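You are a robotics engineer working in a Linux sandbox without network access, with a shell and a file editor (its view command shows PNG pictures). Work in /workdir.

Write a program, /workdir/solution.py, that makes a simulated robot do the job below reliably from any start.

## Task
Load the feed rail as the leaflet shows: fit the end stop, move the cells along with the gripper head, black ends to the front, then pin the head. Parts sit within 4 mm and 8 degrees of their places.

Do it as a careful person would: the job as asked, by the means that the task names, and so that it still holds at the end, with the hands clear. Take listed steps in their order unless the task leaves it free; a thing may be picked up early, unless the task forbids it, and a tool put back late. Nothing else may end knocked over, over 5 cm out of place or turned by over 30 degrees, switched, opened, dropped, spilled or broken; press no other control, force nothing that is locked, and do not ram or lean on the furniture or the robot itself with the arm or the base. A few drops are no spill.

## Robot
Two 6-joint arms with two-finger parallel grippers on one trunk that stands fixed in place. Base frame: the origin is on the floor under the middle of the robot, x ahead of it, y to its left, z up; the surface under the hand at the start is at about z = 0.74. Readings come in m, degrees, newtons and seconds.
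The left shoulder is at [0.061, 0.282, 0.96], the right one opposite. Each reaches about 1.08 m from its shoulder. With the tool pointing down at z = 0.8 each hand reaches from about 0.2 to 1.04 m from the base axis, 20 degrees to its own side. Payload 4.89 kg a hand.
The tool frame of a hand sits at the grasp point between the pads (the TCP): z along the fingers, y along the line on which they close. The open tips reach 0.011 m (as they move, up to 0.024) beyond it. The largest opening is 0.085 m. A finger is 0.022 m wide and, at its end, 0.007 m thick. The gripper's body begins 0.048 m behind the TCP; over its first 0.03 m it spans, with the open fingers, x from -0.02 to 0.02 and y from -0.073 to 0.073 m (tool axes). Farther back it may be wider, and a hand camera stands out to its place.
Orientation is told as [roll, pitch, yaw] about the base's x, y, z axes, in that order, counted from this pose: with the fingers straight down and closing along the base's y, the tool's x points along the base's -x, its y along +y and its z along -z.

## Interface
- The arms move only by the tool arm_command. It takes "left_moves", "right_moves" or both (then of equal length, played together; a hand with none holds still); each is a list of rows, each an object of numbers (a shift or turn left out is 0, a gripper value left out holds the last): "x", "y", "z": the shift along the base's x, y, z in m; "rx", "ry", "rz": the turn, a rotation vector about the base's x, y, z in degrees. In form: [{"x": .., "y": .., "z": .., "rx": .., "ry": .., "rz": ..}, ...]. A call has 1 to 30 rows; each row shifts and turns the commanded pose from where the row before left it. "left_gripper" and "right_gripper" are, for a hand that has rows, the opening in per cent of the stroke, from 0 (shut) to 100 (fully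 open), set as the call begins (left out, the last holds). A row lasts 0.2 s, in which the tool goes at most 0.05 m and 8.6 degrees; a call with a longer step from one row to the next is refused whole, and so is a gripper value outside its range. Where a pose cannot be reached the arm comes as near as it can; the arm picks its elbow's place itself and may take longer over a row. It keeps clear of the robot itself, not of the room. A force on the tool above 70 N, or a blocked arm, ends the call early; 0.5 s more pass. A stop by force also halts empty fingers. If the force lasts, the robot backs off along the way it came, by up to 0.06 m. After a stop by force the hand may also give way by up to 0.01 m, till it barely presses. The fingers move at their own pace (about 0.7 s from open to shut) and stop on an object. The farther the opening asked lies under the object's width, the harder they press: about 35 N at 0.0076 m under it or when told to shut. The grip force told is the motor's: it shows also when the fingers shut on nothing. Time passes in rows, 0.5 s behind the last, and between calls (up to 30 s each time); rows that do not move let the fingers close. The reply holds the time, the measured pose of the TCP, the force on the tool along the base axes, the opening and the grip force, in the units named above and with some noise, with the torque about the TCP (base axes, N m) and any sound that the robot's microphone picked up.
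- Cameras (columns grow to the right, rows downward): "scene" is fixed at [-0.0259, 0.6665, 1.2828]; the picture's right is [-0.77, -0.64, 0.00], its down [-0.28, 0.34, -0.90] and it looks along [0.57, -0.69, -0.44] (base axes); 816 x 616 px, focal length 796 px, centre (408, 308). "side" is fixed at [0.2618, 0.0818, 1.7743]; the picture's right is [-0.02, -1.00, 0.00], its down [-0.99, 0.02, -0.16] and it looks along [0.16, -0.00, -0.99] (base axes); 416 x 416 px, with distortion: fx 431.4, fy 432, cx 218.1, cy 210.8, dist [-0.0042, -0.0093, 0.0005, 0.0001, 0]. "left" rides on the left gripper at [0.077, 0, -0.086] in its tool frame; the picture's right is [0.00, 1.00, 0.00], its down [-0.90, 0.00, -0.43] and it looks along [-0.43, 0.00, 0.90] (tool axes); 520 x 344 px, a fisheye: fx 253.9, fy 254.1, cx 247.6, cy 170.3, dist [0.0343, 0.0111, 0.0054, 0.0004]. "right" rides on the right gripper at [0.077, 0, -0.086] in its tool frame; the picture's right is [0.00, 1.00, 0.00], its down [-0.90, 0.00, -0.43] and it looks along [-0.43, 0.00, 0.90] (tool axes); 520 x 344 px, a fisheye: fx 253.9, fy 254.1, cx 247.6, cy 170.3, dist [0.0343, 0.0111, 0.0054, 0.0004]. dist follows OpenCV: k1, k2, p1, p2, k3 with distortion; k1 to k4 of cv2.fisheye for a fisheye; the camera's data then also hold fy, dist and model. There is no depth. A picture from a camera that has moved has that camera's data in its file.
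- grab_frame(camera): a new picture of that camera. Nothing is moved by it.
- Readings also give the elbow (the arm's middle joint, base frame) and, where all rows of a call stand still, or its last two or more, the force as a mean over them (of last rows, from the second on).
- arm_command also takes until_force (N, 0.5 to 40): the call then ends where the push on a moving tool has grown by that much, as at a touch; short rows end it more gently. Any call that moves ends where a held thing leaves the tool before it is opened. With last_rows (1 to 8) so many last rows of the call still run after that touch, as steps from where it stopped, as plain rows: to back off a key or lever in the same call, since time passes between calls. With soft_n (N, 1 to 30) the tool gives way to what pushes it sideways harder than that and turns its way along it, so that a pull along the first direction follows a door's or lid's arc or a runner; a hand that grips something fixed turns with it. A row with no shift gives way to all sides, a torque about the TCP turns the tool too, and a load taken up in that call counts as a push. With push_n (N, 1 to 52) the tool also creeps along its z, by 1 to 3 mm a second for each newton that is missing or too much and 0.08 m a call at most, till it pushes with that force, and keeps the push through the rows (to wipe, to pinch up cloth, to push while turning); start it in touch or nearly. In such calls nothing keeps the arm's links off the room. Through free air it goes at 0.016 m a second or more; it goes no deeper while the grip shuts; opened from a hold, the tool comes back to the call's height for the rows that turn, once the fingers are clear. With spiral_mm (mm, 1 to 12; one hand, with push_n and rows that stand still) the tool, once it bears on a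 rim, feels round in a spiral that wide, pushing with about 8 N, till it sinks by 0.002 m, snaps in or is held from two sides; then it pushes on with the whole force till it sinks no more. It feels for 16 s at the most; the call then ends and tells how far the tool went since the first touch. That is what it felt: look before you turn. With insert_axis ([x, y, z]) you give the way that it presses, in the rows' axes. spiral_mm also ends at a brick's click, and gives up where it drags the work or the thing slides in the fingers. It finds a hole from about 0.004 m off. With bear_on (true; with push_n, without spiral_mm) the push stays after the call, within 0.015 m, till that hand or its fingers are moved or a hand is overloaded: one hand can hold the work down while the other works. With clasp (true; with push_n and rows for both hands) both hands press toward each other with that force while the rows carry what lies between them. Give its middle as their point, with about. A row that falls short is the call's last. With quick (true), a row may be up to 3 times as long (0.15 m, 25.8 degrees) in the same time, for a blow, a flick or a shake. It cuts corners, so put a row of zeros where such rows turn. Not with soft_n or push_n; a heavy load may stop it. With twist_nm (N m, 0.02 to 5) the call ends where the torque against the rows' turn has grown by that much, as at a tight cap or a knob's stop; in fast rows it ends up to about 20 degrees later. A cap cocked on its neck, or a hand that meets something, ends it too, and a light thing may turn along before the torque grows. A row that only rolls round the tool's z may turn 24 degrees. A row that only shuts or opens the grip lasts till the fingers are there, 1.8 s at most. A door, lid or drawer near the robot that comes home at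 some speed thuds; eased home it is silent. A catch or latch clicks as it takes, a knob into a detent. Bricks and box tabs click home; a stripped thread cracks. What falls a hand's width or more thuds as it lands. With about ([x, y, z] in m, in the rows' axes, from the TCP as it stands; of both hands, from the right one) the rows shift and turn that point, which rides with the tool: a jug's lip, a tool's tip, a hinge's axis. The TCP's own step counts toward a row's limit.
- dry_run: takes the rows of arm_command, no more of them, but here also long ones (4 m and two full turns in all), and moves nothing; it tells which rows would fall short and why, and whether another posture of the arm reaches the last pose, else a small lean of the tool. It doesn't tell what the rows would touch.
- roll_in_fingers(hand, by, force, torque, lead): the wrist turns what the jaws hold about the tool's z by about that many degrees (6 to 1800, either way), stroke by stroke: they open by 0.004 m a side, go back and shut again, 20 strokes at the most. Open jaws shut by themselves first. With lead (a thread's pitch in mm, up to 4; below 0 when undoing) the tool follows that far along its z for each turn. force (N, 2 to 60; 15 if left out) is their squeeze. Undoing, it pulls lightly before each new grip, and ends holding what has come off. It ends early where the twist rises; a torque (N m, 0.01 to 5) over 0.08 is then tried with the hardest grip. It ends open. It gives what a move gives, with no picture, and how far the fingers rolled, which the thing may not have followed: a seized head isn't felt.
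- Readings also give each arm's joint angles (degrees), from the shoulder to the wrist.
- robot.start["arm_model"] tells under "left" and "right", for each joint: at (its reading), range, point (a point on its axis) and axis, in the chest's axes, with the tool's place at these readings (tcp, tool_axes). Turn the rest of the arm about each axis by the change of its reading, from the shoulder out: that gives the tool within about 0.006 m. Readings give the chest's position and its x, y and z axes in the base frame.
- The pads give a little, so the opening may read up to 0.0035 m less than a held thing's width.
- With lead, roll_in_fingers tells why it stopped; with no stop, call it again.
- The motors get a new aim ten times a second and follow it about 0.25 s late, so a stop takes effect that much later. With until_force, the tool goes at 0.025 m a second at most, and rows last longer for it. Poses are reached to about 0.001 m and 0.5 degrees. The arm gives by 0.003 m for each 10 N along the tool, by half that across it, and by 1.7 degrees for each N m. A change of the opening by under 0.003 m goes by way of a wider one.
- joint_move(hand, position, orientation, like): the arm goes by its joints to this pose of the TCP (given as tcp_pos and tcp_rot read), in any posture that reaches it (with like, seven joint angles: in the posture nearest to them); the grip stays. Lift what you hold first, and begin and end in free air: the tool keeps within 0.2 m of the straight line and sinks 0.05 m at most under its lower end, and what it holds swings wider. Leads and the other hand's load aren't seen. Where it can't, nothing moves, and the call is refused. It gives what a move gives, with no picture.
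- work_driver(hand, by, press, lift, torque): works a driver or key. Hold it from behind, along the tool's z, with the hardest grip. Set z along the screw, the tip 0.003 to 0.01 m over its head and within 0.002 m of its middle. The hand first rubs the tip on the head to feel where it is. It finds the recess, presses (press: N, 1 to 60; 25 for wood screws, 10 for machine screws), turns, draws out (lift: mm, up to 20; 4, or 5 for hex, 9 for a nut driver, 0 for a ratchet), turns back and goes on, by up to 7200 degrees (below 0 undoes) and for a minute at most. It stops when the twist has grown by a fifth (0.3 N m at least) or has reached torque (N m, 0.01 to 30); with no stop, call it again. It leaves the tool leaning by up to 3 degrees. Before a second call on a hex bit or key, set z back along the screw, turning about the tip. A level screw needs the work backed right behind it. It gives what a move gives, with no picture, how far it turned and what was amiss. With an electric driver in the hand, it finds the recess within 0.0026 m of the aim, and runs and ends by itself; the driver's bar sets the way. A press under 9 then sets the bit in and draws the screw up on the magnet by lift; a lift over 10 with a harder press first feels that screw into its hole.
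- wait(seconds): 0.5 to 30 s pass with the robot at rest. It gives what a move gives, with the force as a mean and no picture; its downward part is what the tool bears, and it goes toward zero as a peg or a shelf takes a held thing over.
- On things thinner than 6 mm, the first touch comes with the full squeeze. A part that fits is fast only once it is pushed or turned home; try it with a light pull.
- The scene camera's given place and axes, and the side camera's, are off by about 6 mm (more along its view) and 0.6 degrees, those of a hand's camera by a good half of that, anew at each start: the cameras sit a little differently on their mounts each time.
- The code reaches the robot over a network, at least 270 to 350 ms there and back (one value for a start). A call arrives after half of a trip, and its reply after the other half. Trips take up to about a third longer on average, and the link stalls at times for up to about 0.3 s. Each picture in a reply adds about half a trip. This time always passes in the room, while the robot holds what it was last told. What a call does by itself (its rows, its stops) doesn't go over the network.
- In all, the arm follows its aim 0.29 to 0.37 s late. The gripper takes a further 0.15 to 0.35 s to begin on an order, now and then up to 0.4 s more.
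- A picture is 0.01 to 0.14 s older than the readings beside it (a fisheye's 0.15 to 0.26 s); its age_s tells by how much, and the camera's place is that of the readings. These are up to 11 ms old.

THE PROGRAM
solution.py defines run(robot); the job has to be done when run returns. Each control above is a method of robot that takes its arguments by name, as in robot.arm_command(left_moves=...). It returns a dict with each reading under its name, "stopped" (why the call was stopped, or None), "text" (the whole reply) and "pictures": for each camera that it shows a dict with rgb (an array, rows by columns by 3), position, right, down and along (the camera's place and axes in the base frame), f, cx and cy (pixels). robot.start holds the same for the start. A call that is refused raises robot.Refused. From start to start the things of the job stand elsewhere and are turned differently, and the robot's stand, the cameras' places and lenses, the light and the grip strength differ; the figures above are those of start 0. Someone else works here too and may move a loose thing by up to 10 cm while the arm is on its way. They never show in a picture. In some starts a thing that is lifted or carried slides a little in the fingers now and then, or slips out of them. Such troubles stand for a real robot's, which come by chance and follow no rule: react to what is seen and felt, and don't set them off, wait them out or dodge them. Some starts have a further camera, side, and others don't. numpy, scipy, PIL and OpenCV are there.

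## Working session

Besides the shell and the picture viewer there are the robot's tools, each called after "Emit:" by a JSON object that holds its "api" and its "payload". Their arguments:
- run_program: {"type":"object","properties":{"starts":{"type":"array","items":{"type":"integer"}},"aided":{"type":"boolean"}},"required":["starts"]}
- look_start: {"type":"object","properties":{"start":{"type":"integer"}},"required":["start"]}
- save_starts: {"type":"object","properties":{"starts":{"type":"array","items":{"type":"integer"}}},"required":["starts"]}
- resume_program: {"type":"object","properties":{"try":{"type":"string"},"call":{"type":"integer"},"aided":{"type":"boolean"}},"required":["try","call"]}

Start 0 reads:
time: 0.0
left_tcp_pos: [0.5195, 0.2893, 1.0778]
left_tcp_rot: [0.0, 0.0, 0.0]
left_wrist_force: [0.3, -0.6, 0.0]
left_wrist_torque: [0.04, -0.01, -0.02]
left_finger_gap: 0.0853
left_grasp_force: 0.1
left_joint angles: [-0.4, -3.8, 0.0, 103.2, 99.4, 90.0, -0.4]
left_elbow: [0.033, 0.4139, 1.3852]
right_tcp_pos: [0.5434, -0.1366, 1.0896]
right_tcp_rot: [0.1, 0.0, 0.0]
right_wrist_force: [-0.7, 0.0, -0.7]
right_wrist_torque: [0.0, -0.01, -0.01]
right_finger_gap: 0.0851
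right_grasp_force: 0.0
right_joint angles: [16.5, 7.4, 0.0, 89.9, 97.4, 90.0, 16.5]
right_elbow: [0.1094, -0.3969, 1.382]
chest position: [-0.0, -0.0001, 0.9602]
chest axes: [[1.0, 0.0004, 0.0], [-0.0004, 1.0, 0.0], [0.0, 0.0, 1.0]]
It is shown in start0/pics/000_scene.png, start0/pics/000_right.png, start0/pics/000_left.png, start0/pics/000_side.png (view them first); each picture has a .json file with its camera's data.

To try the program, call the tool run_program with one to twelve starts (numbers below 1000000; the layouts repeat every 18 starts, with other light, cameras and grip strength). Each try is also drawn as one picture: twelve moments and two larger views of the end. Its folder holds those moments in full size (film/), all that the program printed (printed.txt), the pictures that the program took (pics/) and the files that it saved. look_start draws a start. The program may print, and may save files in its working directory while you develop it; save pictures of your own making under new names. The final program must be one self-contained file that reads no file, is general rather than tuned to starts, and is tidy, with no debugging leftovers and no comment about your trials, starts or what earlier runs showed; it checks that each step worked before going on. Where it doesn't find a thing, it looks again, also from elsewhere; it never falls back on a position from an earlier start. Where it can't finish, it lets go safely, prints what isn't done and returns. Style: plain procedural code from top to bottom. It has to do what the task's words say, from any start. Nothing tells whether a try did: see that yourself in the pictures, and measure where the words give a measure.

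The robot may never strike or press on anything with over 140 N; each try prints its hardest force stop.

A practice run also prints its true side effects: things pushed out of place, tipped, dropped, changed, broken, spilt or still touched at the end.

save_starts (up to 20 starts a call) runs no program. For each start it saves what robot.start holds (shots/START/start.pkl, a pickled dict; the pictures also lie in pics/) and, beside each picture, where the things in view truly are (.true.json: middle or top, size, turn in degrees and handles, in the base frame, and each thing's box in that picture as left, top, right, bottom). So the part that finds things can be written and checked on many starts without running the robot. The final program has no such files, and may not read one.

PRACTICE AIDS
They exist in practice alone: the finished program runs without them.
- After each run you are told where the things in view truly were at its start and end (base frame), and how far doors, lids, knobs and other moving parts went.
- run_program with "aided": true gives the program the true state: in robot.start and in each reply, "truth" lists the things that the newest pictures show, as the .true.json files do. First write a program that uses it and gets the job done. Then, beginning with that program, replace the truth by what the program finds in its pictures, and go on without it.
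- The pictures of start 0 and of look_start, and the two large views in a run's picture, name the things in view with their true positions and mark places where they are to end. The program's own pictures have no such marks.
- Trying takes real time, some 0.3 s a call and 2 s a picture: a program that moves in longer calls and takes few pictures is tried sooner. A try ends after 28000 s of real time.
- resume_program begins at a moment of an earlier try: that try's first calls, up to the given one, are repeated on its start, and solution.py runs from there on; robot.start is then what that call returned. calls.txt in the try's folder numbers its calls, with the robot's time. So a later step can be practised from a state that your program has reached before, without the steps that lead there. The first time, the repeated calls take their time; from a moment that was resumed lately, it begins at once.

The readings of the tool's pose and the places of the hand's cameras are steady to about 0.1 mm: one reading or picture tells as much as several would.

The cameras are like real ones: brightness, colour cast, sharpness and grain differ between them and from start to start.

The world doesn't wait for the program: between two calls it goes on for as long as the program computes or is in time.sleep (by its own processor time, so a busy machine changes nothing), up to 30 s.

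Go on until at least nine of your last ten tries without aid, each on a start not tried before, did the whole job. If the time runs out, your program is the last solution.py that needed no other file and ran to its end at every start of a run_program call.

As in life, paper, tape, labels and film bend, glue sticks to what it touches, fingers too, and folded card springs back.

```bash
cd /workdir; ls -laR . | head -50; for f in start0/pics/*.json; do echo $f; cat $f; echo; done
```

```text
.:
total 16
drwxr-xr-x  4 agent agent 4096 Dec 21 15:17 .
drwxr-xr-x 22 root  root  4096 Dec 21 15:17 ..
drwxr-xr-x  2 agent agent 4096 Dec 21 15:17 pics
drwxr-xr-x  3 agent agent 4096 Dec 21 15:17 start0

./pics:
total 8
drwxr-xr-x 2 agent agent 4096 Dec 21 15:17 .
drwxr-xr-x 4 agent agent 4096 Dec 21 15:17 ..

./start0:
total 12
drwxr-xr-x 3 agent agent 4096 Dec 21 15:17 .
drwxr-xr-x 4 agent agent 4096 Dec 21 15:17 ..
drwxr-xr-x 2 agent agent 4096 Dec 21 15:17 pics

./start0/pics:
total 1404
drwxr-xr-x 2 agent agent   4096 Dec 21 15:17 .
drwxr-xr-x 3 agent agent   4096 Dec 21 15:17 ..
-rw-r--r-- 1 agent agent    271 Jan  1  1970 000_left.json
-rw-r--r-- 1 agent agent 273288 Jan  1  1970 000_left.png
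-rw-r--r-- 1 agent agent    271 Jan  1  1970 000_right.json
-rw-r--r-- 1 agent agent 242511 Jan  1  1970 000_right.png
-rw-r--r-- 1 agent agent    199 Jan  1  1970 000_scene.json
-rw-r--r-- 1 agent agent 645558 Jan  1  1970 000_scene.png
-rw-r--r-- 1 agent agent    278 Jan  1  1970 000_side.json
-rw-r--r-- 1 agent agent 241938 Jan  1  1970 000_side.png
start0/pics/000_left.json
{"position": [0.4425, 0.2888, 1.1643], "right": [-0.0005, 1.0, -0.0001], "down": [0.9026, 0.0005, 0.4305], "along": [0.4305, 0.0001, -0.9026], "f": 253.9, "cx": 247.6, "cy": 170.3, "fy": 254.1, "dist": [0.0343, 0.0111, 0.0054, 0.0004], "model": "fisheye", "age_s": 0.231}
start0/pics/000_right.json
{"position": [0.4675, -0.1358, 1.1754], "right": [0.0001, 1.0, 0.0007], "down": [0.9023, -0.0004, 0.4312], "along": [0.4312, 0.0006, -0.9023], "f": 253.9, "cx": 247.6, "cy": 170.3, "fy": 254.1, "dist": [0.0343, 0.0111, 0.0054, 0.0004], "model": "fisheye", "age_s": 0.205}
start0/pics/000_scene.json
{"position": [-0.0259, 0.6665, 1.2828], "right": [-0.7725, -0.635, 0.0], "down": [-0.2805, 0.3412, -0.8972], "along": [0.5697, -0.6931, -0.4417], "f": 795.7, "cx": 408.0, "cy": 308.0, "age_s": 0.095}
start0/pics/000_side.json
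{"position": [0.2618, 0.0818, 1.7743], "right": [-0.0202, -0.9998, 0.0], "down": [-0.9864, 0.0199, -0.1629], "along": [0.1628, -0.0033, -0.9866], "f": 431.4, "cx": 218.1, "cy": 210.8, "fy": 432.0, "dist": [-0.0042, -0.0093, 0.0005, 0.0001, 0], "model": "radial", "age_s": 0.096}
```

View /workdir/start0/pics/000_scene.png

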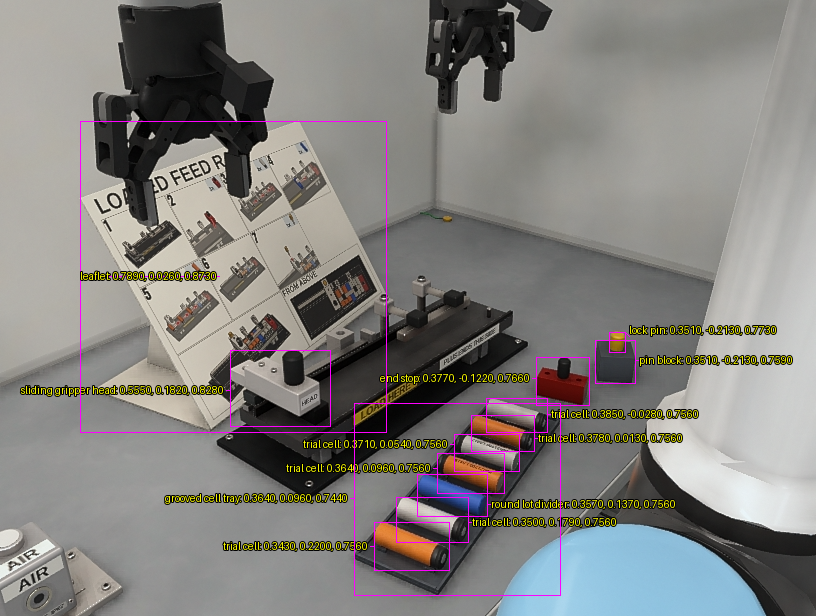

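View /workdir/start0/pics/000_right.png

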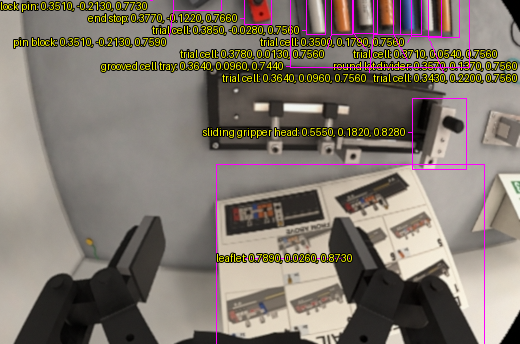

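View /workdir/start0/pics/000_left.png

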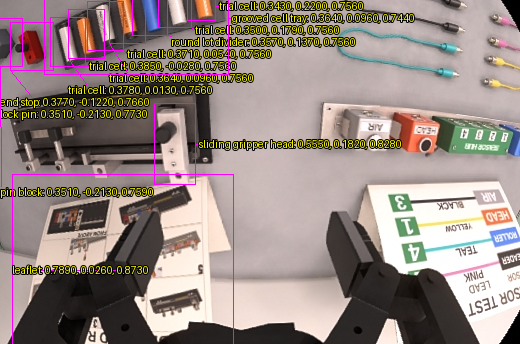

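View /workdir/start0/pics/000_side.png

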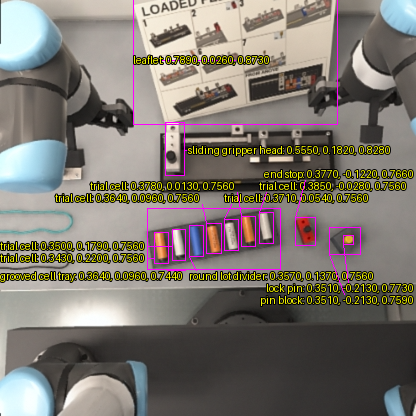

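Emit:
{"api": "save_starts", "payload": {"starts": [0,1,2,3,4,5,6,7,8,9,10,11,12,13,14,15,16,17]}}

```text
shots/0: start.pkl, pics/000_scene.true.json, pics/000_right.true.json, pics/000_left.true.json, pics/000_side.true.json
shots/1: start.pkl, pics/000_scene.true.json, pics/000_right.true.json, pics/000_left.true.json, pics/000_side.true.json
shots/2: start.pkl, pics/000_scene.true.json, pics/000_right.true.json, pics/000_left.true.json, pics/000_side.true.json
shots/3: start.pkl, pics/000_scene.true.json, pics/000_right.true.json, pics/000_left.true.json, pics/000_side.true.json
shots/4: start.pkl, pics/000_scene.true.json, pics/000_right.true.json, pics/000_left.true.json, pics/000_side.true.json
shots/5: start.pkl, pics/000_scene.true.json, pics/000_right.true.json, pics/000_left.true.json, pics/000_side.true.json
shots/6: start.pkl, pics/000_scene.true.json, pics/000_right.true.json, pics/000_left.true.json, pics/000_side.true.json
shots/7: start.pkl, pics/000_scene.true.json, pics/000_right.true.json, pics/000_left.true.json, pics/000_side.true.json
shots/8: start.pkl, pics/000_scene.true.json, pics/000_right.true.json, pics/000_left.true.json, pics/000_side.true.json
shots/9: start.pkl, pics/000_scene.true.json, pics/000_right.true.json, pics/000_left.true.json, pics/000_side.true.json
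shots/10: start.pkl, pics/000_scene.true.json, pics/000_right.true.json, pics/000_left.true.json, pics/000_side.true.json
shots/11: start.pkl, pics/000_scene.true.json, pics/000_right.true.json, pics/000_left.true.json, pics/000_side.true.json
shots/12: start.pkl, pics/000_scene.true.json, pics/000_right.true.json, pics/000_left.true.json, pics/000_side.true.json
shots/13: start.pkl, pics/000_scene.true.json, pics/000_right.true.json, pics/000_left.true.json, pics/000_side.true.json
shots/14: start.pkl, pics/000_scene.true.json, pics/000_right.true.json, pics/000_left.true.json, pics/000_side.true.json
shots/15: start.pkl, pics/000_scene.true.json, pics/000_right.true.json, pics/000_left.true.json, pics/000_side.true.json
shots/16: start.pkl, pics/000_scene.true.json, pics/000_right.true.json, pics/000_left.true.json, pics/000_side.true.json
shots/17: start.pkl, pics/000_scene.true.json, pics/000_right.true.json, pics/000_left.true.json, pics/000_side.true.json
```

```bash
cd /workdir; nproc; free -g; python3 -c "import cv2, scipy, numpy, sys; print(cv2.__version__, scipy.__version__, numpy.__version__, sys.version)"; pip list 2>/dev/null
```

```text
2
               total        used        free      shared  buff/cache   available
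Mem:               3           0           3           0           0           3
Swap:              0           0           0
4.12.0 1.16.1 2.3.5 3.13.15 (main, Aug  5 2026, 12:25:43) [GCC 15.3.0]
```

```bash
cd /workdir; ls shots/0 shots/0/pics; cat shots/0/pics/000_scene.true.json; echo; python3 -c "
import pickle
d=pickle.load(open('shots/0/start.pkl','rb'))
for k,v in d.items():
    if k=='pictures':
        for c,p in v.items(): print(c,{a:(b if a!='rgb' else b.shape) for a,b in p.items()})
    else: print(k,v)
"
```

```text
shots/0:
pics
start.pkl

shots/0/pics:
000_left.json
000_left.png
000_left.true.json
000_right.json
000_right.png
000_right.true.json
000_scene.json
000_scene.png
000_scene.true.json
000_side.json
000_side.png
000_side.true.json
{"time_s": 0.0, "things": [{"name": "trial cell", "centre": [0.35, 0.179, 0.756], "size": [0.021, 0.021, 0.07], "yaw": -80.0, "tilt": 90, "foot_top_z": [0.745, 0.766], "box": [396, 497, 468, 542]}, {"name": "trial cell", "centre": [0.371, 0.054, 0.756], "size": [0.021, 0.021, 0.07], "yaw": -80.0, "tilt": 90, "foot_top_z": [0.745, 0.766], "box": [454, 434, 519, 471]}, {"name": "trial cell", "centre": [0.385, -0.028, 0.756], "size": [0.021, 0.021, 0.07], "yaw": -80.0, "tilt": 90, "foot_top_z": [0.745, 0.766], "box": [486, 398, 547, 432]}, {"name": "round lot divider", "centre": [0.357, 0.137, 0.756], "size": [0.021, 0.021, 0.07], "yaw": -80.0, "tilt": 90, "foot_top_z": [0.745, 0.766], "box": [417, 474, 487, 516]}, {"name": "trial cell", "centre": [0.343, 0.22, 0.756], "size": [0.021, 0.021, 0.07], "yaw": -80.0, "tilt": 90, "foot_top_z": [0.745, 0.766], "box": [374, 522, 449, 570]}, {"name": "trial cell", "centre": [0.364, 0.096, 0.756], "size": [0.021, 0.021, 0.07], "yaw": -80.0, "tilt": 90, "foot_top_z": [0.745, 0.766],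 "box": [437, 453, 504, 493]}, {"name": "trial cell", "centre": [0.378, 0.013, 0.756], "size": [0.021, 0.021, 0.07], "yaw": -80.0, "tilt": 90, "foot_top_z": [0.745, 0.766], "box": [471, 415, 534, 451]}, {"name": "end stop", "centre": [0.377, -0.122, 0.766], "size": [0.026, 0.06, 0.052], "yaw": -74.0, "tilt": 0, "foot_top_z": [0.74, 0.792], "box": [536, 357, 589, 405]}, {"name": "lock pin", "centre": [0.351, -0.213, 0.773], "size": [0.018, 0.018, 0.053], "yaw": -57.0, "tilt": 0, "foot_top_z": [0.747, 0.8], "box": [609, 332, 625, 352]}, {"name": "sliding gripper head", "centre": [0.555, 0.182, 0.828], "handles": [[0.532, 0.184, 0.862]], "moves": "slides", "axis": [0.0, -1.0, 0.0], "now": 0.0, "shut_open": [0.0, 0.149], "box": [230, 350, 330, 426]}, {"name": "pin block", "centre": [0.351, -0.213, 0.759], "size": [0.044, 0.044, 0.038], "yaw": -57.0, "tilt": 0, "foot_top_z": [0.74, 0.778], "box": [595, 340, 635, 383]}, {"name": "leaflet", "centre": [0.789, 0.026, 0.873], "size": [0.42, 0.193, 0.265], "yaw": -78.0, "tilt": 0, "foot_top_z": [0.74, 1.005], "box": [80, 121, 386, 432]}, {"name": "grooved cell tray", "centre": [0.364, 0.096, 0.744], "size": [0.31, 0.09, 0.009], "yaw": -80.0, "tilt": 0, "foot_top_z": [0.74, 0.749], "box": [354, 403, 560, 595]}]}
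stopped None
text time: 0.0
left_tcp_pos: [0.5195, 0.2893, 1.0778]
left_tcp_rot: [0.0, 0.0, 0.0]
left_wrist_force: [0.3, -0.6, 0.0]
left_wrist_torque: [0.04, -0.01, -0.02]
left_finger_gap: 0.0853
left_grasp_force: 0.1
left_joint angles: [-0.4, -3.8, 0.0, 103.2, 99.4, 90.0, -0.4]
left_elbow: [0.033, 0.4139, 1.3852]
right_tcp_pos: [0.5434, -0.1366, 1.0896]
right_tcp_rot: [0.1, 0.0, 0.0]
right_wrist_force: [-0.7, 0.0, -0.7]
right_wrist_torque: [0.0, -0.01, -0.01]
right_finger_gap: 0.0851
right_grasp_force: 0.0
right_joint angles: [16.5, 7.4, 0.0, 89.9, 97.4, 90.0, 16.5]
right_elbow: [0.1094, -0.3969, 1.382]
chest position: [-0.0, -0.0001, 0.9602]
chest axes: [[1.0, 0.0004, 0.0], [-0.0004, 1.0, 0.0], [0.0, 0.0, 1.0]]
time 0.0
left_tcp_pos [0.5195, 0.2893, 1.0778]
left_tcp_rot [0.0, 0.0, 0.0]
left_wrist_force [0.3, -0.6, 0.0]
left_wrist_torque [0.04, -0.01, -0.02]
left_finger_gap 0.0853
left_grasp_force 0.1
left_joint angles [-0.4, -3.8, 0.0, 103.2, 99.4, 90.0, -0.4]
left_elbow [0.033, 0.4139, 1.3852]
right_tcp_pos [0.5434, -0.1366, 1.0896]
right_tcp_rot [0.1, 0.0, 0.0]
right_wrist_force [-0.7, 0.0, -0.7]
right_wrist_torque [0.0, -0.01, -0.01]
right_finger_gap 0.0851
right_grasp_force 0.0
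right_joint angles [16.5, 7.4, 0.0, 89.9, 97.4, 90.0, 16.5]
right_elbow [0.1094, -0.3969, 1.382]
chest position [-0.0, -0.0001, 0.9602]
chest axes [[1.0, 0.0004, 0.0], [-0.0004, 1.0, 0.0], [0.0, 0.0, 1.0]]
scene {'position': array([-0.0259,  0.6665,  1.2828]), 'right': array([-0.7725, -0.635 ,  0.    ]), 'down': array([-0.2805,  0.3412, -0.8972]), 'along': array([ 0.5697, -0.6931, -0.4417]), 'f': 795.7, 'cx': 408.0, 'cy': 308.0, 'age_s': 0.095, 'rgb': (616, 816, 3)}
right {'position': array([ 0.4675, -0.1358,  1.1754]), 'right': array([1.e-04, 1.e+00, 7.e-04]), 'down': array([ 9.023e-01, -4.000e-04,  4.312e-01]), 'along': array([ 4.312e-01,  6.000e-04, -9.023e-01]), 'f': 253.9, 'cx': 247.6, 'cy': 170.3, 'fy': 254.1, 'dist': array([0.0343, 0.0111, 0.0054, 0.0004]), 'model': 'fisheye', 'age_s': 0.205, 'rgb': (344, 520, 3)}
left {'position': array([0.4425, 0.2888, 1.1643]), 'right': array([-5.e-04,  1.e+00, -1.e-04]), 'down': array([9.026e-01, 5.000e-04, 4.305e-01]), 'along': array([ 4.305e-01,  1.000e-04, -9.026e-01]), 'f': 253.9, 'cx': 247.6, 'cy': 170.3, 'fy': 254.1, 'dist': array([0.0343, 0.0111, 0.0054, 0.0004]), 'model': 'fisheye', 'age_s': 0.231, 'rgb': (344, 520, 3)}
side {'position': array([0.2618, 0.0818, 1.7743]), 'right': array([-0.0202, -0.9998,  0.    ]), 'down': array([-0.9864,  0.0199, -0.1629]), 'along': array([ 0.1628, -0.0033, -0.9866]), 'f': 431.4, 'cx': 218.1, 'cy': 210.8, 'fy': 432.0, 'dist': array([-0.0042, -0.0093,  0.0005,  0.0001,  0.    ]), 'model': 'radial', 'age_s': 0.096, 'rgb': (416, 416, 3)}
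arm_model {'left': {'at': [-0.38, -3.79, 0.0, 103.21, 99.43, 90.0, -0.36], 'range': [[-170.0, 170.0], [-95.0, 112.0], [0.0, 0.0], [2.0, 164.0], [-66.0, 273.0], [-170.0, 170.0], [-175.0, 175.0]], 'point': [[0.06, 0.42, 0.0], [0.0609, 0.282, 0.0], [0.0609, 0.282, 0.0], [0.032, 0.4128, 0.4241], [0.4187, 0.4154, 0.3599], [0.4195, 0.2884, 0.3599], [0.5195, 0.289, 0.2599]], 'axis': [[0.0, 0.0, -1.0], [-0.0066, 1.0, 0.0], [0.0, 0.0, 0.0], [-0.0066, 1.0, 0.0], [0.0066, -1.0, 0.0], [1.0, 0.0066, 0.0], [0.0, 0.0, 1.0]], 'slides': [False, False, False, False, False, False, False], 'tcp': [0.5195, 0.289, 0.1178], 'tool_axes': [[-1.0, -0.0004, 0.0], [-0.0004, 1.0, 0.0], [0.0, 0.0, -1.0]]}, 'right': {'at': [16.5, 7.42, 0.0, 89.89, 97.37, 89.95, 16.5], 'range': [[-170.0, 170.0], [-95.0, 112.0], [0.0, 0.0], [2.0, 164.0], [-66.0, 273.0], [-170.0, 170.0], [-175.0, 175.0]], 'point': [[0.06, -0.42, 0.0], [0.0208, -0.2877, 0.0], [0.0208, -0.2877, 0.0], [0.1107, -0.3977, 0.4214], [0.4835, -0.2873, 0.3715], [0.4474, -0.1655, 0.3715], [0.5433, -0.137, 0.2716]], 'axis': [[0.0, 0.0, 1.0], [-0.284, 0.9588, 0.0], [0.0, 0.0, 0.0], [-0.284, 0.9588, 0.0], [0.284, -0.9588, 0.0], [-0.9588, -0.284, -0.001], [0.0007, 0.0011, -1.0]], 'slides': [False, False, False, False, False, False, False], 'tcp': [0.5434, -0.1368, 0.1296], 'tool_axes': [[-1.0, 0.0, -0.0007], [0.0, 1.0, 0.0011], [0.0007, 0.0011, -1.0]]}}
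```

```bash
cd /workdir; mkdir -p v; python3 -c "
import pickle,cv2,numpy as np
ims=[]
for s in range(18):
    d=pickle.load(open(f'shots/{s}/start.pkl','rb'))
    print(s,list(d['pictures']),d['left_tcp_pos'],d['right_tcp_pos'],d['pictures']['scene']['position'],d['pictures']['scene']['f'],d['pictures']['scene']['rgb'].shape)
    im=d['pictures']['scene']['rgb'][:,:,::-1].copy()
    im=cv2.resize(im,(612,462),interpolation=cv2.INTER_AREA)
    cv2.putText(im,str(s),(10,30),0,1,(0,0,255),2)
    ims.append(im)
for k in range(2):
    cv2.imwrite(f'v/scenes{k}.png',np.vstack([np.hstack(ims[k*9+3*r:k*9+3*r+3]) for r in range(3)]))
"
```

```text
0 ['scene', 'right', 'left', 'side'] [0.5195, 0.2893, 1.0778] [0.5434, -0.1366, 1.0896] [-0.0259  0.6665  1.2828] 795.7 (616, 816, 3)
1 ['scene', 'right', 'left', 'side'] [0.6519, 0.3342, 1.0852] [0.5299, -0.1831, 1.0365] [-0.1789  0.9344  1.3884] 846.2 (616, 816, 3)
2 ['scene', 'right', 'left', 'side'] [0.5621, 0.2755, 1.0767] [0.5514, -0.0997, 1.1333] [0.2778 0.8098 1.1023] 786.4 (616, 816, 3)
3 ['scene', 'right', 'left', 'side'] [0.5268, 0.312, 1.0577] [0.5349, -0.1679, 1.1196] [0.0704 0.7856 1.1231] 846.2 (616, 816, 3)
4 ['scene', 'right', 'left', 'side'] [0.6182, 0.3746, 1.1013] [0.6009, -0.2878, 1.0447] [0.0828 1.143  1.3935] 846.2 (616, 816, 3)
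5 ['scene', 'right', 'left', 'side'] [0.5253, 0.196, 1.0404] [0.5021, -0.2493, 1.0836] [0.0292 0.6599 1.233 ] 791.1 (616, 816, 3)
6 ['scene', 'right', 'left', 'side'] [0.5399, 0.1506, 1.1208] [0.564, -0.3046, 1.1157] [0.0993 0.6701 1.0751] 823.7 (616, 816, 3)
7 ['scene', 'right', 'left', 'side'] [0.5931, 0.3541, 1.0651] [0.5261, -0.193, 1.1334] [0.0977 0.7475 1.2254] 815.5 (616, 816, 3)
8 ['scene', 'right', 'left', 'side'] [0.5255, 0.1952, 1.0266] [0.5347, -0.168, 1.1211] [0.2538 0.7931 1.3038] 772.9 (616, 816, 3)
9 ['scene', 'right', 'left', 'side'] [0.5347, 0.2772, 1.0307] [0.6331, -0.2969, 1.0501] [0.1586 0.7166 1.2719] 789.0 (616, 816, 3)
10 ['scene', 'right', 'left', 'side'] [0.5649, 0.3589, 1.0815] [0.5314, -0.1789, 1.0803] [0.4251 0.8653 1.0725] 846.2 (616, 816, 3)
11 ['scene', 'right', 'left', 'side'] [0.5314, 0.275, 1.1314] [0.5849, -0.2633, 1.0966] [0.128  0.7208 1.2176] 828.1 (616, 816, 3)
12 ['scene', 'right', 'left', 'side'] [0.6669, 0.2129, 1.0479] [0.6353, -0.4765, 1.093] [0.2599 0.7068 1.2632] 672.3 (616, 816, 3)
13 ['scene', 'right', 'left', 'side'] [0.5876, 0.207, 1.0772] [0.5324, -0.1757, 1.1335] [-0.315   1.1987  1.5642] 846.2 (616, 816, 3)
14 ['scene', 'right', 'left', 'side'] [0.5786, 0.2808, 1.05] [0.5714, -0.2104, 1.0436] [0.1773 0.7438 1.2296] 733.5 (616, 816, 3)
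15 ['scene', 'right', 'left', 'side'] [0.5303, 0.1817, 1.1154] [0.541, -0.2785, 1.1314] [0.0443 0.6753 1.181 ] 800.0 (616, 816, 3)
16 ['scene', 'right', 'left', 'side'] [0.6523, 0.2704, 1.0962] [0.5919, -0.1872, 1.0547] [-0.1217  1.3548  1.2152] 846.2 (616, 816, 3)
17 ['scene', 'right', 'left', 'side'] [0.633, 0.2597, 1.1198] [0.6925, -0.2716, 1.0486] [0.1865 0.7405 1.2771] 794.7 (616, 816, 3)
```

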